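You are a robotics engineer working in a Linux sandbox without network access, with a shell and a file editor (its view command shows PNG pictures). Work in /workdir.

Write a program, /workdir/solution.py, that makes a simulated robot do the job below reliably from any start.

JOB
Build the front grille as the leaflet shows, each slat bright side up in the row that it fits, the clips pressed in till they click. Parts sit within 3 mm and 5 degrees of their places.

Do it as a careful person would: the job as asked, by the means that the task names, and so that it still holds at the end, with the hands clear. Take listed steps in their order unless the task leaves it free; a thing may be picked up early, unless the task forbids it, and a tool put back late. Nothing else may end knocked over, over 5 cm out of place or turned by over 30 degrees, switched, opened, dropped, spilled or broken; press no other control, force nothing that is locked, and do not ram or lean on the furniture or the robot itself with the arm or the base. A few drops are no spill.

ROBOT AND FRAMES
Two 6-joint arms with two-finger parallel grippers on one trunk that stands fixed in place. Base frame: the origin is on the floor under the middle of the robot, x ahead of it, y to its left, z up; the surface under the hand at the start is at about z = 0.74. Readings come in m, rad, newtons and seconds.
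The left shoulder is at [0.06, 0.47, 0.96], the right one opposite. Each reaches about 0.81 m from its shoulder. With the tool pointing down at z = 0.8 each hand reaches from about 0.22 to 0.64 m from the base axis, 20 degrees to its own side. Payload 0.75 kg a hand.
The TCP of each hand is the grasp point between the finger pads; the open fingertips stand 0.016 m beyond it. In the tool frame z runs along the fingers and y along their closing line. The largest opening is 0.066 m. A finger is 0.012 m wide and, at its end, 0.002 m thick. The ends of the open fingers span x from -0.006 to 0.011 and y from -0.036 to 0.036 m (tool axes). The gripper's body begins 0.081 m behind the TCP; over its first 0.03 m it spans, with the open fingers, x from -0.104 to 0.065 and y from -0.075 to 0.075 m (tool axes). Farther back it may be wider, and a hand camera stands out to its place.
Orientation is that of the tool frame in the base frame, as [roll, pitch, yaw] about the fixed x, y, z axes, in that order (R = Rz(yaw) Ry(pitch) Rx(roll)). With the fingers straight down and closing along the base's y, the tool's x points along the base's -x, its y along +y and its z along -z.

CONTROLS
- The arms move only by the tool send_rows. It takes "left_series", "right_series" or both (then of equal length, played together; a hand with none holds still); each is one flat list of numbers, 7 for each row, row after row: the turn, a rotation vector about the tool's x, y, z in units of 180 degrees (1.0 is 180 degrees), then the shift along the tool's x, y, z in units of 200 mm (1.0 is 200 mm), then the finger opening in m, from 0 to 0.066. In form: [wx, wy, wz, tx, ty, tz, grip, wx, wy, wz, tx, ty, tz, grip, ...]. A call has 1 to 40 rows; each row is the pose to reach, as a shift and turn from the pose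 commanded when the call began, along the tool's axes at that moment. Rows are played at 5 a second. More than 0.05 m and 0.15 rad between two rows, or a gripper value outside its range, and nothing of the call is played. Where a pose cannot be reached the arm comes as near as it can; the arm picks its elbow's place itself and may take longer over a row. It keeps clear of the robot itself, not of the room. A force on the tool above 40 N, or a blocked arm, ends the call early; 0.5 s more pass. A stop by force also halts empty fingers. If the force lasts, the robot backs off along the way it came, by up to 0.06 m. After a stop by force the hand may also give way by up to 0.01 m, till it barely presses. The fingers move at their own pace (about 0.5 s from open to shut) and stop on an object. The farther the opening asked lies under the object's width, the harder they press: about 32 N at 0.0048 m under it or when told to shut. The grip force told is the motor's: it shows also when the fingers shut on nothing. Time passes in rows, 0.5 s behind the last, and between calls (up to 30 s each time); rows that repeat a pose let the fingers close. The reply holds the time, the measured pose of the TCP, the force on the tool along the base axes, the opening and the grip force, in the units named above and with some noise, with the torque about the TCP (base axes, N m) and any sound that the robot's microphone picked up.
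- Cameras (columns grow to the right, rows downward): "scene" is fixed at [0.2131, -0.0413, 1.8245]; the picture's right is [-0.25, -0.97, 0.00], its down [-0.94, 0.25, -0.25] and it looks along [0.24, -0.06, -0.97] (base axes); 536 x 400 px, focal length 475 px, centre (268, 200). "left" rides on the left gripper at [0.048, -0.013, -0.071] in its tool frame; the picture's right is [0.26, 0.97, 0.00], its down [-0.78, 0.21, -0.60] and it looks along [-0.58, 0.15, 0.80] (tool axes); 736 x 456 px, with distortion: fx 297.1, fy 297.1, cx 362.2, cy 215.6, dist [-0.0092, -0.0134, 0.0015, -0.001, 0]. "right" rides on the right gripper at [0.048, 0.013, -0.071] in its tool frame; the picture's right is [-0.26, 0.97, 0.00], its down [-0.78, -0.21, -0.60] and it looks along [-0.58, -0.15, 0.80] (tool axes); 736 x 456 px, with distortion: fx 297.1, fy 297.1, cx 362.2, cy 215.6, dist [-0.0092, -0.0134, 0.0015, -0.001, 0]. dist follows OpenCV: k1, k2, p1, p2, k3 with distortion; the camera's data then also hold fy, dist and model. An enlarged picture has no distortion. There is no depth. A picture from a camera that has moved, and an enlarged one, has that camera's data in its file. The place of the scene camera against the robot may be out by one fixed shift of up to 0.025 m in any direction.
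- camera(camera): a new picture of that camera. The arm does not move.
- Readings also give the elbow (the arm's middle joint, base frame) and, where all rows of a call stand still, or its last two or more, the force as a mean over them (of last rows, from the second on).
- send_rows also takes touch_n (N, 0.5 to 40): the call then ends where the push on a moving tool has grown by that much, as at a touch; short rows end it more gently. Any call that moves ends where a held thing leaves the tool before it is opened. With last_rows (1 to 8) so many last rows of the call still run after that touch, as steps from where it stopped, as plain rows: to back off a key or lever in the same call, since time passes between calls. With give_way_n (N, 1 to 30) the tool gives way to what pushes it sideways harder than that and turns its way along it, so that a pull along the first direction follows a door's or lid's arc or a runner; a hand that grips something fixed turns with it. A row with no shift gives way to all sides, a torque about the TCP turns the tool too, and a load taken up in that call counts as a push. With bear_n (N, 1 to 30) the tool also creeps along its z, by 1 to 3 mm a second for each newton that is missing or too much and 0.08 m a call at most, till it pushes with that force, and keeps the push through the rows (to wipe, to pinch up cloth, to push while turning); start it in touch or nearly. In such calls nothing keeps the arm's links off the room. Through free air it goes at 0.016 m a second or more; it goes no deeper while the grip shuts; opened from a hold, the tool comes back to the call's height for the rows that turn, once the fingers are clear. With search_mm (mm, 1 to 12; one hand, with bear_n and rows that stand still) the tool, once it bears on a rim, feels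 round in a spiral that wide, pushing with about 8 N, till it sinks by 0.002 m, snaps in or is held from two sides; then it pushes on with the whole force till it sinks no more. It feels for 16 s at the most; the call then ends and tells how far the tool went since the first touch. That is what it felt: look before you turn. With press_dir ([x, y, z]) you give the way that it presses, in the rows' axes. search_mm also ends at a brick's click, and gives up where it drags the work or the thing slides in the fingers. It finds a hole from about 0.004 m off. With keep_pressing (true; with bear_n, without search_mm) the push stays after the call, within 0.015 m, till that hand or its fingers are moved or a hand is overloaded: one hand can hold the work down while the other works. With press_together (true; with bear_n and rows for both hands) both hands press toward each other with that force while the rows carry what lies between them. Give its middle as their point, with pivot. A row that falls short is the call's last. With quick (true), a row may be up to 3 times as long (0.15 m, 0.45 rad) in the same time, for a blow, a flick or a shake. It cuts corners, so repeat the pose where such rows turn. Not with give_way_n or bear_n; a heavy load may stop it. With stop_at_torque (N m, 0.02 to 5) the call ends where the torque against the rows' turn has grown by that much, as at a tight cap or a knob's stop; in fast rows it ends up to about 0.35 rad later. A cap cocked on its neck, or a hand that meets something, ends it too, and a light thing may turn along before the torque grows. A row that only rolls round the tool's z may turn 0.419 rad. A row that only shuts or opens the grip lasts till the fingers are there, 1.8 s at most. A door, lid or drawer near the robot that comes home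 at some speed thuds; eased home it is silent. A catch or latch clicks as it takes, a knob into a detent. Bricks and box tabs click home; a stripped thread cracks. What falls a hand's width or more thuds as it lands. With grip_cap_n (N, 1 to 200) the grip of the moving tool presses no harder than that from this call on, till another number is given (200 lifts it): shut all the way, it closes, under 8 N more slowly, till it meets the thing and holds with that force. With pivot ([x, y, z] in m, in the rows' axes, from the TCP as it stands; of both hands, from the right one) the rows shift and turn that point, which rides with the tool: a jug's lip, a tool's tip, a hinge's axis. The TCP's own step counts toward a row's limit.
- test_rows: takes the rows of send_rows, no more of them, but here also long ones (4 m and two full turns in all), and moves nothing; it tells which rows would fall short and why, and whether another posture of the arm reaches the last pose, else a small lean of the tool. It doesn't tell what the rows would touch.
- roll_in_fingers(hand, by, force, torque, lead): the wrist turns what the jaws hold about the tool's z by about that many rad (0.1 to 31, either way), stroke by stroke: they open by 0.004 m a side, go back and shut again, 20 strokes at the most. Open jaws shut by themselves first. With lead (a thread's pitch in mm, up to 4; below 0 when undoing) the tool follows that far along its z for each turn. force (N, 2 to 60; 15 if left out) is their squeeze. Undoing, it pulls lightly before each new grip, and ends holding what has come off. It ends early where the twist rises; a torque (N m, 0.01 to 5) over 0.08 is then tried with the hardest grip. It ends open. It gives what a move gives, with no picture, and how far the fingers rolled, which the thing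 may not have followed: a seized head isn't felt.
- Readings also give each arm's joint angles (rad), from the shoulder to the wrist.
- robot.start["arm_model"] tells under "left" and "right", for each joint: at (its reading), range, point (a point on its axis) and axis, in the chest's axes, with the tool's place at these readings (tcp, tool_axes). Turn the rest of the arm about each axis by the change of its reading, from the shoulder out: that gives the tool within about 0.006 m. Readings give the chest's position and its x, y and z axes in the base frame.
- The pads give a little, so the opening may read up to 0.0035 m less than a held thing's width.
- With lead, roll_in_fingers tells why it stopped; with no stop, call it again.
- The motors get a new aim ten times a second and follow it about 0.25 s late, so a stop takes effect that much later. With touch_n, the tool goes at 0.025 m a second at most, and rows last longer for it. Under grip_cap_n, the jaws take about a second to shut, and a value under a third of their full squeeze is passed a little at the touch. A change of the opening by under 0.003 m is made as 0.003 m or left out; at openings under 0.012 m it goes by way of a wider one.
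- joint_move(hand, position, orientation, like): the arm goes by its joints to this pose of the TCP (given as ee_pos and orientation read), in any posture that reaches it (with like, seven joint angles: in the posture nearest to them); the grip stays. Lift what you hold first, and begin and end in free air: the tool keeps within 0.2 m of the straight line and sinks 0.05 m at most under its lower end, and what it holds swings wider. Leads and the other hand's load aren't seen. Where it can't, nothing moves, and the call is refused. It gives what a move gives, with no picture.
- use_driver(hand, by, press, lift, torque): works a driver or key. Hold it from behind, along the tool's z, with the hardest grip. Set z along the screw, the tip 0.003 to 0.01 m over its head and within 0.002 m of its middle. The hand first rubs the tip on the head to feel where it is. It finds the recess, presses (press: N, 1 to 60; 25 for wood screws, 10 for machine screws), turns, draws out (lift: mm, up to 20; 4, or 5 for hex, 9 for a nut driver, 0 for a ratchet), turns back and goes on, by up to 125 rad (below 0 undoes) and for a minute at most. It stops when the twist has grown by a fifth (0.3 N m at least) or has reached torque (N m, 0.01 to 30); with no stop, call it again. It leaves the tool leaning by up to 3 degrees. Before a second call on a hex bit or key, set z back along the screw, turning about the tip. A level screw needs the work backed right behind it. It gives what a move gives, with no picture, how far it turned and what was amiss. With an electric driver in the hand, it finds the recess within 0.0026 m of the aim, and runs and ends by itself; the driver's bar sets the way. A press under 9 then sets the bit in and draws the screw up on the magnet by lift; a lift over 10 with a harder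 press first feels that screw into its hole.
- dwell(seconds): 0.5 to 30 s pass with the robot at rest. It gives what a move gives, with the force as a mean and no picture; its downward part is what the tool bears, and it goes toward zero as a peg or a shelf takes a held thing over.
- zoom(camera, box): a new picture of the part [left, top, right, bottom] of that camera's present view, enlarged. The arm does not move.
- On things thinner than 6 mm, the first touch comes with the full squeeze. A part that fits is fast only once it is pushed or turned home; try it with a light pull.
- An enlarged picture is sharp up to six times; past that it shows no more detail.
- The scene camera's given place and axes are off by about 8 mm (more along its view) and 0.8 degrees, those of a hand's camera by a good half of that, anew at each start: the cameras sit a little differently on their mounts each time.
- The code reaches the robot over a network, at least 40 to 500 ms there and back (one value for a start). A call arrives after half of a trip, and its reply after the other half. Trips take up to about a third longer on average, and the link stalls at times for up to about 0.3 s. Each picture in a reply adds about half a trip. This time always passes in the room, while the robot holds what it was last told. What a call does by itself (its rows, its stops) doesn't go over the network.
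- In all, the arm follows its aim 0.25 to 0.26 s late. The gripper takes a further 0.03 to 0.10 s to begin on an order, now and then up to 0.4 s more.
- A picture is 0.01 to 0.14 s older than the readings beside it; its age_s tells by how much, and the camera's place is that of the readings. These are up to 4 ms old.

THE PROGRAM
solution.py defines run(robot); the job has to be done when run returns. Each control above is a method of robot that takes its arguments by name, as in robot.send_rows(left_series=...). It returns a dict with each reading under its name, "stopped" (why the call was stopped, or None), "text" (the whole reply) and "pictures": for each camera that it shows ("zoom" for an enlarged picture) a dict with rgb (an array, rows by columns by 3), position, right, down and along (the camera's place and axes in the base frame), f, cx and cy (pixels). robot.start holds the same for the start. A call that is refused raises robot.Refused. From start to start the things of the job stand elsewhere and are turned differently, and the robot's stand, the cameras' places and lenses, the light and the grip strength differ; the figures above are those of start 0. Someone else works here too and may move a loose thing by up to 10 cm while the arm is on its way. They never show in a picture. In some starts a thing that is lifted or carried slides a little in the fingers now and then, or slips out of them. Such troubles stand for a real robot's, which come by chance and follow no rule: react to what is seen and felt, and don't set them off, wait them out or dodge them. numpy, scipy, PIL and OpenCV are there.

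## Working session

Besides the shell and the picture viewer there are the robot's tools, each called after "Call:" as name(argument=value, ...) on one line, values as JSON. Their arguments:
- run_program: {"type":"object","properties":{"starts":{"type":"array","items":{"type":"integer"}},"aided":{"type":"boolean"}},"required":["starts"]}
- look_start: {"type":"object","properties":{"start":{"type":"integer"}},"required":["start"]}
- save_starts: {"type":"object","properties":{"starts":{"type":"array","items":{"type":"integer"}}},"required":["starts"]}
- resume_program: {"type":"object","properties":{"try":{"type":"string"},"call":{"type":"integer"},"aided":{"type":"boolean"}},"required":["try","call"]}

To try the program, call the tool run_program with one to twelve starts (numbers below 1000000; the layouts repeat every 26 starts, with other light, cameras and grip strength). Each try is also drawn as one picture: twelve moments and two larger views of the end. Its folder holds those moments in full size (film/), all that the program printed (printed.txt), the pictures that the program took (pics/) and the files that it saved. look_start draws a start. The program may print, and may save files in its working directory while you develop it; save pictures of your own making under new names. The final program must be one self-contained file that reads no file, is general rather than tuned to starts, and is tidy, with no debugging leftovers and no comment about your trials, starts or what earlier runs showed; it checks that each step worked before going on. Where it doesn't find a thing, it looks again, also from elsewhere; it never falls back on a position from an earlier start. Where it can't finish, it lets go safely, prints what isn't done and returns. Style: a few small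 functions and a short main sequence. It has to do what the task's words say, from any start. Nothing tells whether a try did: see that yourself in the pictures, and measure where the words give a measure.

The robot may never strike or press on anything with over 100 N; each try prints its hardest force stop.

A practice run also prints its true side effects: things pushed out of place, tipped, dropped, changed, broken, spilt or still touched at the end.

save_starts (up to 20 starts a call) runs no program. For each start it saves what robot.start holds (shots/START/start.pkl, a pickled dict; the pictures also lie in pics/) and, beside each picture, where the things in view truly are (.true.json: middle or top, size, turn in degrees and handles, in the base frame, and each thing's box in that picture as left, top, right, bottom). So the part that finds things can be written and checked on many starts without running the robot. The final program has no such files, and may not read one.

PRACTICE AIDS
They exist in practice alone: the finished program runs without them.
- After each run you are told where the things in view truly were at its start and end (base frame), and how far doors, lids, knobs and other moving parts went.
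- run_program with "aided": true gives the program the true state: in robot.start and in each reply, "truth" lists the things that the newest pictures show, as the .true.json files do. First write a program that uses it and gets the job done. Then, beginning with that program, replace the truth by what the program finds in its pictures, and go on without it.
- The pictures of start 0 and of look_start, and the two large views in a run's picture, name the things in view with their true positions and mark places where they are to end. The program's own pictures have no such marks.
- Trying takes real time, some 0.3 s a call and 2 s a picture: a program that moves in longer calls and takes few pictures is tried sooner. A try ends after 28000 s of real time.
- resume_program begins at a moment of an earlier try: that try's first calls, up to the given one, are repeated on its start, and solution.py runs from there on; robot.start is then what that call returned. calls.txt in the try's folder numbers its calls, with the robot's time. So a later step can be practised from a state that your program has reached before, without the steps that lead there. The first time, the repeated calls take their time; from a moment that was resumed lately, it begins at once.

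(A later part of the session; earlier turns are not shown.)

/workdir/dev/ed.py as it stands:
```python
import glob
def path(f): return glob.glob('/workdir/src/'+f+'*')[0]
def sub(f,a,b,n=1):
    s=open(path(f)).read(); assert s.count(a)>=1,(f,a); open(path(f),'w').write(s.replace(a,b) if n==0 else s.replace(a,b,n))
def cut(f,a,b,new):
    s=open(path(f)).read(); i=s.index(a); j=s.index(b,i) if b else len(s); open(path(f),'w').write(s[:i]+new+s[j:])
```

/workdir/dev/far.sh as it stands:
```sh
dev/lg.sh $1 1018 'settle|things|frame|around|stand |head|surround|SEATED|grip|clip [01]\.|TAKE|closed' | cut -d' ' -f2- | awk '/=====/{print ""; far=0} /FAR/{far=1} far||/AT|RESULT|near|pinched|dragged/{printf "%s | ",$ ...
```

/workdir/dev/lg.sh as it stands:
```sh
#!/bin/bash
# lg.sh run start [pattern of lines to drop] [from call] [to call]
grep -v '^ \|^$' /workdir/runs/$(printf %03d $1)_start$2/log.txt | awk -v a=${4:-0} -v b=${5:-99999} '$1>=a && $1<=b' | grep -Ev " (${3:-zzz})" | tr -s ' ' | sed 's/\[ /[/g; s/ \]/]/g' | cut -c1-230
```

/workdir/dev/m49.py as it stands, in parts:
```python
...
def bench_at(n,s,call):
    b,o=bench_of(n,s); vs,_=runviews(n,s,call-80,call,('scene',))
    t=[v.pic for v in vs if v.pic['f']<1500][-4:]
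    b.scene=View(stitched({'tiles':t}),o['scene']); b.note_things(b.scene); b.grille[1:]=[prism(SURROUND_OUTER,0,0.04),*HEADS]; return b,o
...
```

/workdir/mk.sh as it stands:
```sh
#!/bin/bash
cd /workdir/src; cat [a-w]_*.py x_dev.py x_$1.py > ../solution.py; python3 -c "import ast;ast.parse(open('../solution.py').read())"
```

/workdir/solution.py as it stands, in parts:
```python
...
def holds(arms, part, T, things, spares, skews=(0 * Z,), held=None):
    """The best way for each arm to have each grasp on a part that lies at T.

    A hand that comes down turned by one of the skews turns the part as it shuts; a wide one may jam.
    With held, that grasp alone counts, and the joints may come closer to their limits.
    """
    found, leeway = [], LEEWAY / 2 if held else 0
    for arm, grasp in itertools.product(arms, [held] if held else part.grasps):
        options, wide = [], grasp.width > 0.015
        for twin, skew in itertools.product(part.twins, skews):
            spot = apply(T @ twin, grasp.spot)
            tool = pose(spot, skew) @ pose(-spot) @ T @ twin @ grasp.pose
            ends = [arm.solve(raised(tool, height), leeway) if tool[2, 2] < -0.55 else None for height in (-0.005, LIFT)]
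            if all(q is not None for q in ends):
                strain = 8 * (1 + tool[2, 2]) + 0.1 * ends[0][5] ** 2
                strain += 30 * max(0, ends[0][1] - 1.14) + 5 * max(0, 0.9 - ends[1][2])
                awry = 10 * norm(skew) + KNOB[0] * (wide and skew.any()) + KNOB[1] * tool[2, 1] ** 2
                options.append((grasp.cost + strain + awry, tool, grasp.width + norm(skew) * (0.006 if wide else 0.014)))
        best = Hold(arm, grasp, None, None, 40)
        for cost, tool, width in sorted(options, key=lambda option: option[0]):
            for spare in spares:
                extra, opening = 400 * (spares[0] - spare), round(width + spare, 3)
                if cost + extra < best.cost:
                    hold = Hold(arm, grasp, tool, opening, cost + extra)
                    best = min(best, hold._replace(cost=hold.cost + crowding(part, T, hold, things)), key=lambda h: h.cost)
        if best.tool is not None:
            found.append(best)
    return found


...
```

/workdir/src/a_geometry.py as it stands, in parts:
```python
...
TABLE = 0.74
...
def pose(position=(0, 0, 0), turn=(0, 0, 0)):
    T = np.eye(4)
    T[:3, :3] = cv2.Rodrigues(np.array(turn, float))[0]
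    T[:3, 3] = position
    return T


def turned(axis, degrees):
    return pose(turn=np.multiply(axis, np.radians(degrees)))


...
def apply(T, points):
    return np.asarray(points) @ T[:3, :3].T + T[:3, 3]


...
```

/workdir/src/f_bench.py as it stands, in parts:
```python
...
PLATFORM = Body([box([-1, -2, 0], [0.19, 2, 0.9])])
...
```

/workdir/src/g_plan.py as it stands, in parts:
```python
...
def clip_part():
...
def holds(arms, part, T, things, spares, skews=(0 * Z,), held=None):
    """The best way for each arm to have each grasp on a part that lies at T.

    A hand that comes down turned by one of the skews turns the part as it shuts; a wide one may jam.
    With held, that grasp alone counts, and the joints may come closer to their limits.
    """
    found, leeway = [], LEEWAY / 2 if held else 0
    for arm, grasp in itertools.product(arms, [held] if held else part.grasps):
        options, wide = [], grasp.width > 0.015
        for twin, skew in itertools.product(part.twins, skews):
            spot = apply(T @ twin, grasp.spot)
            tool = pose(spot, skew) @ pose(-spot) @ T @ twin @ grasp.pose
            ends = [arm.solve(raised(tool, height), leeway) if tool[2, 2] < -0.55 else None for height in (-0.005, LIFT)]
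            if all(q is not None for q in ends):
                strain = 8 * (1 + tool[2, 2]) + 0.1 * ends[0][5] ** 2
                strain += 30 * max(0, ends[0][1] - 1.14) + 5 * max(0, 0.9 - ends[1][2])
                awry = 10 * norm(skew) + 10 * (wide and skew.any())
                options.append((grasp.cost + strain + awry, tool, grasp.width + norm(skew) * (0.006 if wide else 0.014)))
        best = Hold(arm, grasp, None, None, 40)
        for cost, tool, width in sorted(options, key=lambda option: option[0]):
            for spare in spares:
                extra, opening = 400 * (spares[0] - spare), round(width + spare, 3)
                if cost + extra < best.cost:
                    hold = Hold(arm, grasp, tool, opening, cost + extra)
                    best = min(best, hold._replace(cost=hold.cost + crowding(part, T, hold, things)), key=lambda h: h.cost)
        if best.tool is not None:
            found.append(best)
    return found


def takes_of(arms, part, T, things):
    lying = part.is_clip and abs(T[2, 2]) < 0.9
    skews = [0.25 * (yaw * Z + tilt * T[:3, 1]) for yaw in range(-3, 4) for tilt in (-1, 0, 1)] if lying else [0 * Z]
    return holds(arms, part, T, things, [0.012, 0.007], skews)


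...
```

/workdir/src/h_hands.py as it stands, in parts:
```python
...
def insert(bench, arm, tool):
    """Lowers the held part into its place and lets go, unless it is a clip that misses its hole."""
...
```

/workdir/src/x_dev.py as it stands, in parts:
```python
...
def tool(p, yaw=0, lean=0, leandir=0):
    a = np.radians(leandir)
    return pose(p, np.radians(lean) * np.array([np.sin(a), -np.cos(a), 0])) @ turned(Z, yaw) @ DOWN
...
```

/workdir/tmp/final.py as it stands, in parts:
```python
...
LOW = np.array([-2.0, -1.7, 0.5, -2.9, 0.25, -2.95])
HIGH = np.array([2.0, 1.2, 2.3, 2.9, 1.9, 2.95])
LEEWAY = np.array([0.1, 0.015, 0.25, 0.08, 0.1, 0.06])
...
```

```bash
cd /workdir; sh dev/far.sh 63 | sed -E 's/ \| RESULT True//; s/near right [0-9.]* //g; s/(dragged [0-9.]+) \[[^]]*\]/\1/'
```

```text
AT 759.8 [648.1 26.8] | near left 720.0 [-0. -2. 5.] 9.4 0.025 [-61.3 46.1 7.5] | pinched 10.1 | dragged 10.1 | 
AT 746.7 [582.6 74.2] | FAR [0, 16] 712.2 [472.1 116.] yaw 141 | [-0. -2. 5.] 14.5 0.033 [-26.2 -40. 6.5] | take tilt 39 roll 0 skew 44 | m 1.7 | m 0.7 | pinched 18.5 | dragged 18.5 | 
AT 660.1 [444.5 71.8] | FAR [10, 0] 715.9 [447.4 135.8] yaw 50 | [-3.6 0. 3.3] 16.7 0.024 [-7.5 -12.6 6.4] | take tilt 43 roll -43 skew 0 | m 2.8 | m 2.8 | m 2.2 | pinched 17.2 | dragged 17.0 | 
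AT 709.3 [446.5 128.6] | FAR [0, 16] 715.4 [479.8 114.7] yaw 156 | [3.8 0. -10.6] 6.1 0.019 [-47.5 -13.1 8.] | take tilt 46 roll 0 skew 0 | m 1.4 | pinched 6.0 | dragged 6.5 | 
AT 675.7 [429.2 99.9] | FAR [10, 0] 723.9 [453.8 141.3] yaw 23 | [-2.7 0. 2.] 15.5 0.024 [-11.4 -9.1 6.4] | take tilt 44 roll -29 skew 0 | m 3.0 | m 3.3 | m 3.0 | m 3.4 | pinched 17.0 | dragged 17.0 | 
AT 709.2 [443.3 130.5] | FAR [0, 16] 719.2 [461.7 131.] yaw 167 | [3.4 0. 7.1] 8.1 0.031 [-46.7 -14.3 6.] | take tilt 44 roll 0 skew 13 | m 0.7 | pinched 18.5 | dragged 18.5 | 
AT 679.5 [412.5 113.9] | FAR [10, 0] 720.6 [491.6 113.] yaw 46 | [1.4 0. 4.4] 20.7 0.024 [-75.8 -19.2 8.6] | take tilt 44 roll 43 skew 0 | m 2.9 | m 1.9 | pinched 17.2 | dragged 17.2 | 
AT 662.7 [414. 93.7] | FAR [0, 16] 719.7 [453.4 136.7] yaw 2 | [0. 0. 1.7] 2.5 0.029 [-38. -29.8 7.2] | take tilt 44 roll 0 skew 0 | m 2.3 | m 0.6 | pinched 17.0 | dragged 17.0 | 
AT 672.5 [411.5 106.5] | FAR [10, 0] 715.1 [457.5 128.8] yaw 177 | [3.4 0. 7.1] 6.7 0.029 [-11.5 -8.9 6.] | take tilt 48 roll -14 skew 0 | m 1.2 | pinched 17.0 | dragged 17.0 | 
AT 699.1 [441. 120.] | FAR [0, 16] 720.5 [482. 119.5] yaw 98 | [-1.4 0. 4.4] 38.7 0.028 [-47.2 -12.7 6.9] | take tilt 43 roll -43 skew 41 | m 2.8 | m 2.1 | pinched 18.5 | dragged 18.5 | 
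AT 683.4 [432. 107.2] | FAR [10, 0] 726.3 [491.9 119.8] yaw 85 | [-0. -2. 5.] 12.0 0.029 [-75.2 -18.8 7.8] | take tilt 46 roll 12 skew 27 | m 0.9 | pinched 10.2 | dragged 10.2 | 
AT 665.9 [415.1 96.8] | FAR [0, 16] 719.1 [449.3 138.5] yaw 170 | [3.4 0. 7.1] 5.6 0.029 [-38. -30.4 6.] | take tilt 45 roll 0 skew 0 | m 1.1 | pinched 17.0 | dragged 17.0 | 
AT 673.2 [410.7 107.7] | FAR [10, 0] 721.4 [453.8 138.3] yaw 172 | [3.4 0. 7.1] 7.6 0.029 [-7.5 -12.5 6.] | take tilt 46 roll -14 skew 0 | m 1.2 | pinched 17.0 | dragged 17.0 | 
AT 706.8 [446.4 125.8] | FAR [0, 16] 717.0 [457.9 130.7] yaw 66 | [0. 0. 1.7] 18.6 0.027 [-25.3 -41. 7.] | take tilt 38 roll -29 skew 31 | m 1.2 | pinched 18.4 | dragged 18.4 | 
AT 663.9 [429.4 85.9] | FAR [10, 0] 727.1 [493.1 119.9] yaw 50 | [0. 0. 1.7] 21.6 0.027 [-75.4 -19. 7.7] | take tilt 45 roll 14 skew 27 | m 1.1 | pinched 18.9 | dragged 19.0 | 
AT 667.6 [416.9 97.7] | FAR [0, 16] 720.1 [464.5 130.3] yaw 135 | [3.7 0. 6.6] 13.8 0.034 [-11.6 -8.9 6.1] | take tilt 50 roll -8 skew 44 | m 0.6 | pinched 18.6 | dragged 18.6 | 
AT 706.1 [452. 121.5] | FAR [10, 0] 727.1 [462.4 139.8] yaw 55 | [1.4 0. 4.4] 18.9 0.024 [-46.6 -14.5 7.6] | take tilt 43 roll 43 skew 0 | m 1.7 | m 1.4 | pinched 17.4 | dragged 17.4 | 
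AT 706.1 [427.9 135.7] | FAR [0, 16] 730.9 [462. 144.5] yaw 75 | [-0. -2. 5.] 10.2 0.027 [-46.3 -14.2 7.3] | take tilt 46 roll 0 skew 19 | m 2.2 | m 0.8 | pinched 10.0 | dragged 9.9 | 
AT 690.7 [415.5 125.1] | FAR [10, 0] 720.1 [483.4 118.] yaw 163 | [-0. -2. 5.] 15.5 0.032 [-75.1 -19.5 6.8] | take tilt 46 roll 12 skew 41 | m 2.4 | m 0.9 | pinched 17.5 | dragged 17.5 | 
AT 652.9 [397.6 91.7] | FAR [0, 16] 718.9 [476.3 121.3] yaw 19 | [0. 0. 1.1] 4.4 0.029 [-47. -13. 7.2] | take tilt 53 roll 0 skew 0 | m 0.9 | pinched 17.2 | dragged 17.2 | 
AT 679.7 [431.8 102.9] | FAR [10, 0] 723.4 [475.8 127.1] yaw 15 | [0. 0. 1.7] 18.4 0.032 [-38.9 -28.6 7.2] | take tilt 43 roll 14 skew 27 | m 1.0 | pinched 18.8 | dragged 18.9 | 
```

```bash
cd /workdir && python3 - <<'E'
import sys; sys.path.insert(0,'dev')
from ed import *
sub('g_',"awry = 10 * norm(skew) + KNOB[0] * (wide and skew.any()) + KNOB[1] * tool[2, 1] ** 2","awry = 10 * norm(skew) + 10 * (wide and skew.any())")
E
cd dev; cat > m51.py <<'E'
from m49 import *
b,o=bench_at(57,1018,788); a=b.arms[0]; sh=apply(a.base,a.shoulder)
L0,H0=LOW.copy(),HIGH.copy()
for lee in (0,1):
    LOW[:]=L0-lee*LEEWAY; HIGH[:]=H0+lee*LEEWAY
    for r in (0.72,0.725,0.73,0.735,0.74,0.745):
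        out=[]
        for yaw in range(0,181,30):
            T=pose([sh[0]+r,sh[1],TABLE+0.0075])@turned(Z,yaw)@turned(Y,-77)
            out.append(round(min([h.cost for h in takes_of([a],clip_part(),T,[(PLATFORM,np.eye(4))])],default=40)))
        print(lee,r,out)
E
python3 m51.py
```

```text
0 0.72 [3, 6, 21, 14, 17, 13, 6]
0 0.725 [4, 12, 22, 15, 26, 14, 10]
0 0.73 [17, 13, 23, 16, 35, 16, 11]
0 0.735 [18, 25, 30, 17, 36, 20, 12]
0 0.74 [40, 40, 40, 40, 40, 31, 14]
0 0.745 [40, 40, 40, 40, 40, 40, 33]
1 0.72 [3, 6, 18, 14, 15, 12, 6]
1 0.725 [4, 8, 22, 15, 24, 14, 10]
1 0.73 [5, 13, 23, 16, 27, 16, 11]
1 0.735 [4, 14, 26, 17, 31, 17, 12]
1 0.74 [5, 20, 40, 40, 37, 21, 14]
1 0.745 [40, 40, 40, 40, 40, 26, 15]
```

```bash
cd /workdir && cp -r src old/src_064 && python3 dev/final.py tmp/final.py; ./mk.sh full; cat dev/sm.py
```

```text
unused: []
undefined: []
1895 lines; 20 over 120
# sm.py run [starts]: short summary of full runs
import sys,glob,re,pickle,os
n=int(sys.argv[1]); dirs=sorted(glob.glob('/workdir/runs/%03d_start*'%n),key=lambda d:int(d.split('start')[1]))
for d in dirs:
    s=int(d.split('start')[1])
    if sys.argv[2:] and str(s) not in sys.argv[2:]: continue
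    out=[]
    for l in open(d+'/log.txt'):
        w=l.split(None,1)
        if len(w)<2: continue
        if w[1].startswith('====='):
            m=w[1].split(); out.append('| %s%s@%s'%(m[1][0]+m[2][0] if m[1]!='the' else 'S',"'"*int(m[-1]),w[0]))
        elif w[1].startswith('TROUBLE'): out.append('T(%s)'%w[1][8:45].strip())
        elif w[1].startswith('STOP'): out.append('STOP(%s)'%re.sub(r'.*?\): ','',w[1])[:32].strip())
        elif w[1].startswith('frame moved'): out.append('FRAME MOVED')
        elif w[1].startswith('shifts'): out.append('SHIFT(%s)'%re.sub(r' +',' ',w[1][7:27]))
        elif w[1].startswith('cannot'): out.append('nolook')
        elif w[1].startswith('plan'): out.append('p%.0f/%d'%(float(w[1].split()[1]),w[1].count(';')-2))
        elif w[1].startswith('press'): out.append('click' if w[1].strip().endswith('1') else 'NOCLICK')
        elif 'Error' in l: out.append(l.strip())
    print(s,s%26,' '.join(out)); print('   ',open(d+'/printed.txt').read().strip()[-200:])
```

Call:
run_program(starts=[1023,1024,1025,1026,1027,1028,1029,1030,1031,1032,1043,1044])

```text
start 1023: the program ran to its end; ended at 1527 s after 729 calls; force stops 0; side effects: none; picture: runs/064_start1023/film.png
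truly, at the start (base frame, m): grille frame middle [0.367, 0.008, 0.755], turned -91.0 degrees; shortest grille slat middle [0.456, 0.327, 0.76], turned 9.0 degrees; short grille slat middle [0.436, 0.465, 0.756], turned -178.0 degrees; medium grille slat middle [0.463, 0.288, 0.76], turned 9.0 degrees; long grille slat middle [0.449, 0.367, 0.76], turned 9.0 degrees; longest grille slat middle [0.443, 0.406, 0.76], turned 9.0 degrees; grille surround middle [0.463, -0.355, 0.747], turned 175.0 degrees; push clip middle [0.541, 0.1, 0.747], turned -32.0 degrees; push clip middle [0.552, -0.015, 0.766], turned -96.0 degrees; push clip middle [0.546, -0.069, 0.766], turned -96.0 degrees; push clip middle [0.541, -0.124, 0.766], turned -96.0 degrees; clip stand middle [0.549, -0.042, 0.757], turned -96.0 degrees; slat rest middle [0.449, 0.367, 0.746], turned 9.0 degrees
truly, at the end (base frame, m): grille frame middle [0.369, 0.004, 0.755], turned -91.0 degrees; shortest grille slat middle [0.315, 0.006, 0.756], turned -91.0 degrees; short grille slat middle [0.342, 0.005, 0.756], turned 89.0 degrees; medium grille slat middle [0.369, 0.005, 0.756], turned -91.0 degrees; long grille slat middle [0.396, 0.004, 0.756], turned -91.0 degrees; longest grille slat middle [0.423, 0.003, 0.756], turned -91.0 degrees; grille surround middle [0.37, 0.004, 0.772], turned -91.0 degrees; push clip middle [0.457, 0.154, 0.771], turned 125.0 degrees; push clip middle [0.287, 0.12, 0.771], turned -46.0 degrees; push clip middle [0.282, -0.109, 0.771], turned -76.0 degrees; push clip middle [0.452, -0.149, 0.771], turned -96.0 degrees

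start 1024: the program ran to its end; ended at 2440 s after 1020 calls; force stops 0; side effects: none; picture: runs/064_start1024/film.png
truly, at the start (base frame, m): grille frame middle [0.385, 0.045, 0.755], turned -81.0 degrees; shortest grille slat middle [0.477, 0.347, 0.76], turned -6.0 degrees; short grille slat middle [0.43, 0.524, 0.748], turned 2.0 degrees; medium grille slat middle [0.473, 0.308, 0.76], turned -6.0 degrees; long grille slat middle [0.481, 0.387, 0.76], turned -6.0 degrees; longest grille slat middle [0.485, 0.427, 0.76], turned -6.0 degrees; grille surround middle [0.476, -0.414, 0.747], turned 11.0 degrees; push clip middle [0.599, 0.155, 0.747], turned 83.0 degrees; push clip middle [0.603, 0.054, 0.752], turned -178.0 degrees; push clip middle [0.613, -0.018, 0.766], turned -86.0 degrees; push clip middle [0.617, -0.073, 0.766], turned -86.0 degrees; slat rest middle [0.481, 0.387, 0.746], turned -6.0 degrees; clip stand middle [0.611, 0.009, 0.757], turned -86.0 degrees
truly, at the end (base frame, m): grille frame middle [0.385, 0.047, 0.755], turned -82.0 degrees; shortest grille slat middle [0.332, 0.039, 0.756], turned -82.0 degrees; short grille slat middle [0.359, 0.043, 0.756], turned -82.0 degrees; medium grille slat middle [0.386, 0.047, 0.756], turned -82.0 degrees; long grille slat middle [0.412, 0.051, 0.756], turned -82.0 degrees; longest grille slat middle [0.438, 0.055, 0.756], turned -82.0 degrees; grille surround middle [0.385, 0.047, 0.772], turned -82.0 degrees; push clip middle [0.318, -0.079, 0.771], turned 118.0 degrees; push clip middle [0.447, 0.209, 0.771], turned 64.0 degrees; push clip middle [0.285, 0.147, 0.771], turned -49.0 degrees; push clip middle [0.492, -0.091, 0.771], turned -78.0 degrees
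solution.py:1385: RuntimeWarning: invalid value encountered in arccos
  LOG('take', 'tilt', int(np.degrees(np.arccos(-tool[2, 2]))), 'roll', int(np.degrees(np.arcsin(tool[2, 1]))), 'skew', int(np.degrees(np.arccos((inv(T) @ tool @ inv(take.grasp.pose))[2, 2].clip(-1, 1)))))
Setback: cannot convert float NaN to integer
Setback: cannot convert float NaN to integer
Setback: cannot convert float NaN to integer
Setback: the part slipped out of the fingers

start 1025: the program ran to its end; ended at 2156 s after 867 calls; force stops 0; side effects: none; picture: runs/064_start1025/film.png
truly, at the start (base frame, m): grille frame middle [0.405, -0.167, 0.755], turned -95.0 degrees; shortest grille slat middle [0.448, 0.176, 0.76], turned -15.0 degrees; short grille slat middle [0.48, 0.292, 0.76], turned -15.0 degrees; medium grille slat middle [0.438, 0.137, 0.76], turned -15.0 degrees; long grille slat middle [0.459, 0.214, 0.76], turned -15.0 degrees; longest grille slat middle [0.469, 0.253, 0.76], turned -15.0 degrees; grille surround middle [0.554, -0.559, 0.747], turned 6.0 degrees; push clip middle [0.569, -0.054, 0.747], turned -52.0 degrees; push clip middle [0.605, -0.174, 0.752], turned 130.0 degrees; push clip middle [0.604, -0.229, 0.766], turned -77.0 degrees; push clip middle [0.631, -0.259, 0.752], turned 130.0 degrees; slat rest middle [0.459, 0.214, 0.746], turned -15.0 degrees; clip stand middle [0.598, -0.203, 0.757], turned -77.0 degrees
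truly, at the end (base frame, m): grille frame middle [0.404, -0.169, 0.755], turned -96.0 degrees; shortest grille slat middle [0.35, -0.163, 0.756], turned -96.0 degrees; short grille slat middle [0.377, -0.167, 0.756], turned 84.0 degrees; medium grille slat middle [0.405, -0.168, 0.756], turned -96.0 degrees; long grille slat middle [0.431, -0.171, 0.756], turned -96.0 degrees; longest grille slat middle [0.458, -0.175, 0.756], turned -96.0 degrees; grille surround middle [0.404, -0.169, 0.772], turned -96.0 degrees; push clip middle [0.504, -0.027, 0.771], turned -64.0 degrees; push clip middle [0.473, -0.328, 0.771], turned 14.0 degrees; push clip middle [0.331, -0.047, 0.771], turned -69.0 degrees; push clip middle [0.308, -0.274, 0.771], turned 44.0 degrees

start 1026: the program ran to its end; ended at 1418 s after 748 calls; force stops 0; side effects: none; picture: runs/064_start1026/film.png
truly, at the start (base frame, m): grille frame middle [0.383, -0.077, 0.755], turned -92.0 degrees; shortest grille slat middle [0.511, 0.201, 0.76], turned 7.0 degrees; short grille slat middle [0.442, 0.444, 0.748], turned 179.0 degrees; medium grille slat middle [0.516, 0.161, 0.76], turned 7.0 degrees; long grille slat middle [0.506, 0.24, 0.76], turned 7.0 degrees; longest grille slat middle [0.501, 0.28, 0.76], turned 7.0 degrees; grille surround middle [0.507, -0.501, 0.747], turned -150.0 degrees; push clip middle [0.6, 0.049, 0.747], turned -29.0 degrees; push clip middle [0.577, -0.047, 0.752], turned 54.0 degrees; push clip middle [0.612, -0.109, 0.766], turned -60.0 degrees; push clip middle [0.64, -0.156, 0.766], turned -60.0 degrees; clip stand middle [0.599, -0.085, 0.757], turned -60.0 degrees; slat rest middle [0.506, 0.24, 0.746], turned 7.0 degrees
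truly, at the end (base frame, m): grille frame middle [0.386, -0.08, 0.755], turned -92.0 degrees; shortest grille slat middle [0.332, -0.077, 0.756], turned -92.0 degrees; short grille slat middle [0.359, -0.078, 0.756], turned -92.0 degrees; medium grille slat middle [0.386, -0.079, 0.756], turned -92.0 degrees; long grille slat middle [0.413, -0.08, 0.756], turned -92.0 degrees; longest grille slat middle [0.439, -0.081, 0.756], turned -92.0 degrees; grille surround middle [0.385, -0.08, 0.772], turned -92.0 degrees; push clip middle [0.476, 0.068, 0.771], turned 63.0 degrees; push clip middle [0.296, -0.191, 0.771], turned -20.0 degrees; push clip middle [0.305, 0.037, 0.771], turned -47.0 degrees; push clip middle [0.465, -0.235, 0.771], turned -74.0 degrees

start 1027: the program ran to its end; ended at 2147 s after 952 calls; force stops 0; side effects: none; picture: runs/064_start1027/film.png
truly, at the start (base frame, m): grille frame middle [0.414, 0.022, 0.755], turned 77.0 degrees; shortest grille slat middle [0.49, 0.385, 0.76], turned 0.0 degrees; short grille slat middle [0.49, 0.505, 0.76], turned 0.0 degrees; medium grille slat middle [0.49, 0.345, 0.76], turned 0.0 degrees; long grille slat middle [0.49, 0.425, 0.76], turned 0.0 degrees; longest grille slat middle [0.49, 0.465, 0.76], turned 0.0 degrees; grille surround middle [0.475, -0.321, 0.747], turned -172.0 degrees; push clip middle [0.604, 0.241, 0.747], turned -50.0 degrees; push clip middle [0.62, 0.127, 0.766], turned -90.0 degrees; push clip middle [0.618, 0.057, 0.752], turned 7.0 degrees; push clip middle [0.609, -0.03, 0.747], turned 60.0 degrees; slat rest middle [0.49, 0.425, 0.746], turned 0.0 degrees; clip stand middle [0.62, 0.1, 0.757], turned -90.0 degrees
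truly, at the end (base frame, m): grille frame middle [0.415, 0.02, 0.755], turned 77.0 degrees; shortest grille slat middle [0.467, 0.009, 0.756], turned 77.0 degrees; short grille slat middle [0.441, 0.015, 0.756], turned 77.0 degrees; medium grille slat middle [0.415, 0.02, 0.756], turned -103.0 degrees; long grille slat middle [0.388, 0.027, 0.756], turned -103.0 degrees; longest grille slat middle [0.362, 0.033, 0.756], turned -103.0 degrees; grille surround middle [0.415, 0.02, 0.772], turned 77.0 degrees; push clip middle [0.366, 0.187, 0.771], turned -52.0 degrees; push clip middle [0.298, -0.108, 0.771], turned -156.0 degrees; push clip middle [0.523, 0.113, 0.771], turned 120.0 degrees; push clip middle [0.472, -0.11, 0.771], turned -126.0 degrees
solution.py:1385: RuntimeWarning: invalid value encountered in arccos
  LOG('take', 'tilt', int(np.degrees(np.arccos(-tool[2, 2]))), 'roll', int(np.degrees(np.arcsin(tool[2, 1]))), 'skew', int(np.degrees(np.arccos((inv(T) @ tool @ inv(take.grasp.pose))[2, 2].clip(-1, 1)))))
Setback: cannot convert float NaN to integer
Setback: cannot convert float NaN to integer
Setback: cannot convert float NaN to integer

start 1028: the program ran to its end; ended at 2111 s after 971 calls; force stops 0; side effects: none; picture: runs/064_start1028/film.png
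truly, at the start (base frame, m): grille frame middle [0.401, -0.049, 0.755], turned -85.0 degrees; shortest grille slat middle [0.461, 0.257, 0.76], turned 1.0 degrees; short grille slat middle [0.484, 0.445, 0.748], turned -19.0 degrees; medium grille slat middle [0.476, 0.215, 0.76], turned -176.0 degrees; long grille slat middle [0.46, 0.297, 0.76], turned 1.0 degrees; longest grille slat middle [0.536, 0.328, 0.76], turned 179.0 degrees; grille surround middle [0.381, -0.495, 0.747], turned 74.0 degrees; push clip middle [0.592, 0.118, 0.747], turned 68.0 degrees; push clip middle [0.583, -0.041, 0.752], turned -175.0 degrees; push clip middle [0.638, -0.118, 0.752], turned 93.0 degrees; push clip middle [0.646, -0.165, 0.766], turned -66.0 degrees; slat rest middle [0.46, 0.297, 0.746], turned 1.0 degrees; clip stand middle [0.612, -0.09, 0.757], turned -66.0 degrees
truly, at the end (base frame, m): grille frame middle [0.401, -0.049, 0.755], turned -84.0 degrees; shortest grille slat middle [0.347, -0.054, 0.756], turned -84.0 degrees; short grille slat middle [0.374, -0.051, 0.756], turned -85.0 degrees; medium grille slat middle [0.401, -0.049, 0.756], turned -84.0 degrees; long grille slat middle [0.427, -0.046, 0.756], turned 96.0 degrees; longest grille slat middle [0.455, -0.045, 0.756], turned 95.0 degrees; grille surround middle [0.401, -0.049, 0.772], turned -84.0 degrees; push clip middle [0.5, -0.192, 0.771], turned -83.0 degrees; push clip middle [0.305, 0.056, 0.771], turned 19.0 degrees; push clip middle [0.471, 0.11, 0.771], turned 66.0 degrees; push clip middle [0.327, -0.171, 0.771], turned -3.0 degrees
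Setback: the stand came up with the clip
Setback: the stand came up with the clip
Setback: the stand came up with the clip

start 1029: the program ran to its end; ended at 1521 s after 712 calls; force stops 0; side effects: none; picture: runs/064_start1029/film.png
truly, at the start (base frame, m): grille frame middle [0.398, 0.036, 0.755], turned -96.0 degrees; shortest grille slat middle [0.504, 0.347, 0.76], turned -8.0 degrees; short grille slat middle [0.555, 0.499, 0.755], turned 7.0 degrees; medium grille slat middle [0.499, 0.307, 0.76], turned -8.0 degrees; long grille slat middle [0.51, 0.387, 0.76], turned -8.0 degrees; longest grille slat middle [0.515, 0.426, 0.76], turned -8.0 degrees; grille surround middle [0.492, -0.413, 0.747], turned -47.0 degrees; push clip middle [0.587, 0.217, 0.747], turned 15.0 degrees; push clip middle [0.589, 0.096, 0.766], turned -95.0 degrees; push clip middle [0.584, 0.041, 0.766], turned -95.0 degrees; push clip middle [0.558, -0.036, 0.749], turned 9.0 degrees; slat rest middle [0.51, 0.387, 0.746], turned -8.0 degrees; clip stand middle [0.587, 0.069, 0.757], turned -95.0 degrees
truly, at the end (base frame, m): grille frame middle [0.398, 0.036, 0.755], turned -96.0 degrees; shortest grille slat middle [0.345, 0.042, 0.756], turned -96.0 degrees; short grille slat middle [0.371, 0.039, 0.756], turned -96.0 degrees; medium grille slat middle [0.398, 0.036, 0.756], turned -96.0 degrees; long grille slat middle [0.425, 0.033, 0.756], turned -96.0 degrees; longest grille slat middle [0.452, 0.03, 0.756], turned -96.0 degrees; grille surround middle [0.398, 0.036, 0.772], turned -96.0 degrees; push clip middle [0.326, 0.158, 0.771], turned 74.0 degrees; push clip middle [0.302, -0.069, 0.771], turned -140.0 degrees; push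 clip middle [0.499, 0.177, 0.771], turned -86.0 degrees; push clip middle [0.466, -0.124, 0.771], turned -175.0 degrees

start 1030: the program ran to its end; ended at 2019 s after 967 calls; force stops 0; side effects: none; picture: runs/064_start1030/film.png
truly, at the start (base frame, m): grille frame middle [0.448, -0.169, 0.755], turned -92.0 degrees; shortest grille slat middle [0.437, 0.116, 0.76], turned -2.0 degrees; short grille slat middle [0.481, 0.297, 0.748], turned 7.0 degrees; medium grille slat middle [0.436, 0.076, 0.76], turned -2.0 degrees; long grille slat middle [0.439, 0.156, 0.76], turned -2.0 degrees; longest grille slat middle [0.44, 0.196, 0.76], turned -2.0 degrees; grille surround middle [0.498, -0.497, 0.747], turned 178.0 degrees; push clip middle [0.609, -0.032, 0.747], turned -141.0 degrees; push clip middle [0.633, -0.188, 0.752], turned -177.0 degrees; push clip middle [0.616, -0.265, 0.766], turned -103.0 degrees; push clip middle [0.604, -0.319, 0.766], turned -103.0 degrees; slat rest middle [0.439, 0.156, 0.746], turned -2.0 degrees; clip stand middle [0.623, -0.238, 0.757], turned -103.0 degrees
truly, at the end (base frame, m): grille frame middle [0.445, -0.171, 0.755], turned -92.0 degrees; shortest grille slat middle [0.39, -0.17, 0.756], turned 88.0 degrees; short grille slat middle [0.417, -0.171, 0.756], turned 88.0 degrees; medium grille slat middle [0.445, -0.17, 0.756], turned -92.0 degrees; long grille slat middle [0.472, -0.172, 0.756], turned -92.0 degrees; longest grille slat middle [0.499, -0.173, 0.756], turned 88.0 degrees; grille surround middle [0.445, -0.171, 0.772], turned -92.0 degrees; push clip middle [0.534, -0.022, 0.771], turned -98.0 degrees; push clip middle [0.356, -0.283, 0.771], turned -42.0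 degrees; push clip middle [0.525, -0.325, 0.771], turned -111.0 degrees; push clip middle [0.363, -0.054, 0.771], turned -76.0 degrees
Setback: the clip is askew in the fingers

start 1031: the program ran to its end; ended at 1722 s after 839 calls; force stops 0; side effects: none; picture: runs/064_start1031/film.png
truly, at the start (base frame, m): grille frame middle [0.454, -0.096, 0.755], turned -92.0 degrees; shortest grille slat middle [0.428, 0.221, 0.76], turned -14.0 degrees; short grille slat middle [0.484, 0.388, 0.745], turned -1.0 degrees; medium grille slat middle [0.418, 0.183, 0.76], turned -14.0 degrees; long grille slat middle [0.437, 0.26, 0.76], turned -14.0 degrees; longest grille slat middle [0.447, 0.299, 0.76], turned -14.0 degrees; grille surround middle [0.468, -0.546, 0.747], turned 101.0 degrees; push clip middle [0.644, 0.076, 0.747], turned 3.0 degrees; push clip middle [0.62, -0.098, 0.766], turned -96.0 degrees; push clip middle [0.615, -0.153, 0.766], turned -96.0 degrees; push clip middle [0.612, -0.236, 0.749], turned -9.0 degrees; clip stand middle [0.617, -0.126, 0.757], turned -96.0 degrees; slat rest middle [0.437, 0.26, 0.746], turned -14.0 degrees
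truly, at the end (base frame, m): grille frame middle [0.456, -0.095, 0.755], turned -92.0 degrees; shortest grille slat middle [0.402, -0.092, 0.756], turned 88.0 degrees; short grille slat middle [0.429, -0.094, 0.756], turned -92.0 degrees; medium grille slat middle [0.456, -0.094, 0.756], turned -92.0 degrees; long grille slat middle [0.483, -0.096, 0.756], turned 88.0 degrees; longest grille slat middle [0.51, -0.097, 0.756], turned 88.0 degrees; grille surround middle [0.456, -0.094, 0.772], turned -92.0 degrees; push clip middle [0.546, 0.054, 0.771], turned 92.0 degrees; push clip middle [0.536, -0.249, 0.771], turned -91.0 degrees; push clip middle [0.375, 0.023, 0.771], turned -59.0 degrees; push clip middle [0.367, -0.206, 0.771], turned -117.0 degrees

start 1032: the program ran to its end; ended at 2734 s after 1149 calls; force stops 0; side effects: none; picture: runs/064_start1032/film.png
truly, at the start (base frame, m): grille frame middle [0.398, 0.045, 0.755], turned -88.0 degrees; shortest grille slat middle [0.433, 0.332, 0.76], turned 7.0 degrees; short grille slat middle [0.418, 0.451, 0.76], turned 7.0 degrees; medium grille slat middle [0.531, 0.276, 0.745], turned -175.0 degrees; long grille slat middle [0.428, 0.372, 0.76], turned 7.0 degrees; longest grille slat middle [0.423, 0.411, 0.76], turned 7.0 degrees; grille surround middle [0.479, -0.412, 0.747], turned -10.0 degrees; push clip middle [0.572, 0.074, 0.752], turned -23.0 degrees; push clip middle [0.573, 0.038, 0.766], turned -78.0 degrees; push clip middle [0.585, 0.004, 0.752], turned -153.0 degrees; push clip middle [0.595, -0.07, 0.766], turned -78.0 degrees; slat rest middle [0.428, 0.372, 0.746], turned 7.0 degrees; clip stand middle [0.578, 0.011, 0.757], turned -78.0 degrees
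truly, at the end (base frame, m): grille frame middle [0.402, 0.046, 0.755], turned -89.0 degrees; shortest grille slat middle [0.348, 0.045, 0.756], turned -89.0 degrees; short grille slat middle [0.375, 0.046, 0.756], turned -89.0 degrees; medium grille slat middle [0.401, 0.045, 0.756], turned 91.0 degrees; long grille slat middle [0.428, 0.047, 0.756], turned -89.0 degrees; longest grille slat middle [0.455, 0.047, 0.756], turned -89.0 degrees; grille surround middle [0.402, 0.046, 0.772], turned -89.0 degrees; push clip middle [0.483, 0.199, 0.771], turned -16.0 degrees; push clip middle [0.319, -0.071, 0.771], turned -104.0 degrees; push clip middle [0.314, 0.158, 0.771], turned 159.0 degrees; push clip middle [0.49, -0.104, 0.771], turned -74.0 degrees
Setback: the left arm was stopped: stopped in row 7 (left hand): the held thing left the tool; the commanded pose is now the measured one
solution.py:1385: RuntimeWarning: invalid value encountered in arccos
  LOG('take', 'tilt', int(np.degrees(np.arccos(-tool[2, 2]))), 'roll', int(np.degrees(np.arcsin(tool[2, 1]))), 'skew', int(np.degrees(np.arccos((inv(T) @ tool @ inv(take.grasp.pose))[2, 2].clip(-1, 1)))))
Setback: cannot convert float NaN to integer
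Setback: the fingers did not get hold of the part
Setback: the fingers did not get hold of the part

start 1043: the program ran to its end; ended at 1859 s after 871 calls; force stops 0; side effects: none; picture: runs/064_start1043/film.png
truly, at the start (base frame, m): grille frame middle [0.438, -0.104, 0.755], turned -99.0 degrees; shortest grille slat middle [0.49, 0.185, 0.76], turned 0.0 degrees; short grille slat middle [0.489, 0.404, 0.748], turned 26.0 degrees; medium grille slat middle [0.49, 0.145, 0.76], turned 0.0 degrees; long grille slat middle [0.49, 0.225, 0.76], turned 0.0 degrees; longest grille slat middle [0.49, 0.265, 0.76], turned 0.0 degrees; grille surround middle [0.575, -0.546, 0.747], turned -11.0 degrees; push clip middle [0.64, 0.028, 0.747], turned -10.0 degrees; push clip middle [0.598, -0.204, 0.75], turned -129.0 degrees; push clip middle [0.616, -0.273, 0.752], turned 54.0 degrees; clip stand middle [0.621, -0.189, 0.757], turned -82.0 degrees; slat rest middle [0.49, 0.225, 0.746], turned 0.0 degrees
truly, at the end (base frame, m): grille frame middle [0.44, -0.107, 0.755], turned -99.0 degrees; shortest grille slat middle [0.387, -0.099, 0.756], turned -99.0 degrees; short grille slat middle [0.413, -0.102, 0.756], turned 81.0 degrees; medium grille slat middle [0.44, -0.106, 0.756], turned -99.0 degrees; long grille slat middle [0.467, -0.111, 0.756], turned -99.0 degrees; longest grille slat middle [0.494, -0.115, 0.756], turned 81.0 degrees; grille surround middle [0.44, -0.107, 0.772], turned -99.0 degrees; push clip middle [0.547, 0.03, 0.771], turned -148.0 degrees; push clip middle [0.502, -0.27, 0.771], turned -106.0 degrees; push clip middle [0.339, -0.207, 0.771], turned -76.0 degrees; push clip middle [0.373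, 0.019, 0.771], turned -136.0 degrees

start 1044: the program ran to its end; ended at 2186 s after 931 calls; force stops 0; side effects: none; picture: runs/064_start1044/film.png
truly, at the start (base frame, m): grille frame middle [0.392, -0.134, 0.755], turned -89.0 degrees; shortest grille slat middle [0.443, 0.145, 0.76], turned -4.0 degrees; short grille slat middle [0.527, 0.285, 0.748], turned 160.0 degrees; medium grille slat middle [0.44, 0.105, 0.76], turned -4.0 degrees; long grille slat middle [0.446, 0.185, 0.76], turned -4.0 degrees; longest grille slat middle [0.449, 0.225, 0.76], turned -4.0 degrees; grille surround middle [0.517, -0.565, 0.747], turned -147.0 degrees; push clip middle [0.622, 0.029, 0.747], turned 145.0 degrees; push clip middle [0.583, -0.112, 0.752], turned 171.0 degrees; push clip middle [0.569, -0.145, 0.766], turned -108.0 degrees; push clip middle [0.592, -0.261, 0.747], turned 133.0 degrees; slat rest middle [0.446, 0.185, 0.746], turned -4.0 degrees; clip stand middle [0.577, -0.119, 0.757], turned -108.0 degrees
truly, at the end (base frame, m): grille frame middle [0.393, -0.136, 0.755], turned -88.0 degrees; shortest grille slat middle [0.34, -0.136, 0.756], turned -89.0 degrees; short grille slat middle [0.366, -0.136, 0.756], turned 91.0 degrees; medium grille slat middle [0.393, -0.135, 0.756], turned -89.0 degrees; long grille slat middle [0.42, -0.134, 0.756], turned -89.0 degrees; longest grille slat middle [0.447, -0.135, 0.756], turned 91.0 degrees; grille surround middle [0.393, -0.136, 0.772], turned -88.0 degrees; push clip middle [0.482, -0.285, 0.771], turned 103.0 degrees; push clip middle [0.311, -0.252, 0.771], turned -74.0 degrees; push clip middle [0.305, -0.024, 0.771], turned -76.0 degrees; push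 clip middle [0.474, 0.018, 0.771], turned -30.0 degrees
Setback: there is no free way for the left arm
```

```bash
cd /workdir && sed -i "/LOG('take', 'tilt'/d" src/h_hands.py && python3 dev/sm.py 64 | grep -v '^ \|^Setback\|^solution\|^$' | sed 's/T(cannot convert float NaN to integer)/NAN/g' | cut -c1-520
```

```text
1023 9 | s1@88 p2/0 p2/0 | s2@141 p1/0 p1/0 | s3@190 p1/0 p0/0 | s4@248 p0/0 p1/0 | s5@303 p0/0 p0/0 | S@353 p0/0 p0/0 | c1@398 p12/0 p1/0 click | c2@485 p6/0 p0/0 click | c3@565 p9/0 p1/0 click | c4@644 p8/0 p4/0 click
1024 10 | s1@90 p1/0 p2/0 | s2@140 p0/0 T(cannot convert float NaN to integer E) nolook | s2'@162 p2/0 p0/0 | s3@211 p0/0 T(cannot convert float NaN to integer E) nolook | s3'@233 p1/0 T(cannot convert float NaN to integer E) nolook | s3''@255 p2/0 p0/0 | s4@314 p0/0 p0/0 | s5@368 p0/0 p0/0 | S@417 p1/0 p1/0 | c1@462 p13/0 p1/0 click | c2@564 p22/0 p3/0 p3/0 click | c3@667 p18/1 p12/1 p0/0 click | c4@766 SHIFT(7.2 [-60. 100.] 8.0 ) | c4'@819 p33/2 STOP(the held thing left the tool; th) T(the part slipped out of the
1025 11 | s1@89 p19/1 p17/1 p7/0 | s2@152 p19/1 p17/1 p7/0 | s3@214 p19/1 p17/1 p4/0 | s4@286 p19/1 p18/1 p6/0 | s5@348 p13/0 p6/0 | S@400 p0/0 p0/0 | c1@444 p6/0 p0/0 click | c2@530 p17/1 p9/1 p1/0 click | c3@638 p34/2 p20/2 p8/1 p0/0 click | c4@750 p31/2 p16/2 p8/1 p0/0 click
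1026 12 | s1@90 p11/0 p4/0 | s2@147 p9/0 p4/0 | s3@198 p6/0 p7/0 | s4@249 p5/0 p4/0 | s5@300 p4/0 p4/0 | S@351 p0/0 p0/0 | c1@395 p10/0 p1/0 click | c2@486 p10/0 p1/0 click | c3@568 p18/0 p4/0 p4/0 click | c4@664 p7/0 p2/0 click
1027 13 | s1@89 p0/0 p0/0 | s2@139 p0/0 p3/0 | s3@188 p1/0 T(cannot convert float NaN to integer E) nolook | s3'@210 p2/0 T(cannot convert float NaN to integer E) nolook | s3''@232 p3/0 p1/0 | s4@281 p2/0 T(cannot convert float NaN to integer E) nolook | s4'@303 p4/0 p3/0 | s5@357 p51/0 p7/0 | S@406 p1/0 p1/0 | c1@456 p9/0 p1/0 p1/0 p1/0 p1/0 p1/0 click | c2@599 p8/0 p1/0 click | c3@693 | c3'@754 p9/0 p1/0 click | c4@850 SHIFT(9.1 None 9.6 [ -30. ) p32/0 p4/0 p4/0 click
1028 14 | s1@89 p9/0 p6/0 | s2@140 p6/0 p8/0 | s3@191 p4/0 p3/0 | s4@242 p3/0 p3/0 | s5@293 p3/0 p3/0 | S@344 p1/0 p0/0 | c1@388 p10/0 T(the stand came up with the clip) | c1'@452 p26/1 p8/1 p0/0 click | c2@563 p10/0 T(the stand came up with the clip) | c2'@624 p22/1 p9/1 p0/0 click | c3@733 SHIFT(-2.0 None [0.0]
) p62/1 p8/1 p0/0 click | c4@843 p11/0 T(the stand came up with the clip) | c4'@891 p13/0 p2/0 click
1029 15 | s1@88 p2/0 p1/0 | s2@138 p0/0 p0/0 | s3@187 p0/0 p0/0 | s4@236 p0/0 p0/0 | s5@285 p0/0 p0/0 | S@334 p2/0 p1/0 | c1@379 p9/0 p1/0 click | c2@459 p11/0 p1/0 click | c3@549 p9/0 p4/0 click | c4@629 p17/0 p4/0 click
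1030 16 | s1@89 p19/1 p18/1 p6/0 | s2@152 p19/1 p17/1 p18/2 p8/1 p0/0 | s3@250 p19/1 p17/1 p6/0 | s4@312 p20/1 p18/1 p5/0 | s5@379 p19/1 p17/1 p8/0 | S@446 p0/0 p0/0 | c1@495 p5/0 p0/0 click | c2@581 p6/0 p0/0 click | c3@660 SHIFT(9.0 None 11.2 [ -30.) | c3'@720 p21/1 T(the clip is askew in the fingers) | c3''@772 p10/0 p1/0 click | c4@852 SHIFT(10.2 None 10.6 [ 0) p47/2 p16/2 p8/1 p0/0 click
1031 17 | s1@88 p19/1 p17/1 p6/0 | s2@156 p19/1 p17/1 p6/0 | s3@223 p14/0 p8/0 | s4@274 p11/1 p11/1 p2/0 | s5@336 p9/0 p4/0 | S@387 p0/0 p0/0 | c1@431 p9/0 p1/0 click | c2@514 p12/0 p1/0 click | c3@598 p12/0 p4/0 click | c4@694 SHIFT(-2.0 None [0.0]
) | c4'@752 p13/0 p4/0 click
1032 18 | s1@90 p2/0 p2/0 | s2@146 p1/0 p0/0 | s3@195 p14/1 p11/1 STOP(the held thing left the tool; th) T(the left arm was stopped: stopped in) | s3'@227 p48/2 T(cannot convert float NaN to integer E) nolook | s3''@249 p49/2 T(the fingers did not get hold of the p) | s3'''@295 p43/2 T(the fingers did not get hold of the p) | s3''''@331 p15/1 p12/1 p5/0 | s4@395 p0/0 p0/0 | s5@450 p0/0 p0/0 | S@504 p1/0 p1/0 | c1@549 p11/0 p1/0 click | c2@632 p11/0 p1/0 click | c3@733 SHIFT(19.7 [ 0. -180.] 2) | c3'@834 p29/1 p8/1 
1043 3 | s1@88 p19/1 p17/1 p7/0 | s2@151 p19/1 p17/1 p18/2 p8/1 p1/0 | s3@239 p15/0 p6/0 | s4@291 p13/0 p6/0 | s5@342 p8/0 p5/0 | S@393 p1/0 p1/0 | c1@437 p4/0 p1/0 click | c2@523 p7/0 p1/0 click | c3@616 p16/0 p4/0 click | c4@698 SHIFT(-2.0 None [0.0]
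) | c4'@780 p13/0 p2/0 click
1044 4 | s1@89 p19/1 p18/1 p6/0 | s2@167 p13/0 p5/0 | s3@219 p12/0 p7/0 T(there is no free way for the left arm) | s3'@254 p13/0 p5/0 | s4@305 p19/0 p6/0 | s5@366 p9/0 p4/0 | S@417 p0/0 p0/0 | c1@466 p6/0 p0/0 click | c2@552 p12/1 p11/1 p1/0 click | c3@653 p37/2 p17/2 p8/1 p0/0 click | c4@783 SHIFT(-2.0 None [0.0]
) | c4'@833 p20/1 p12/1 p0/0 click
```

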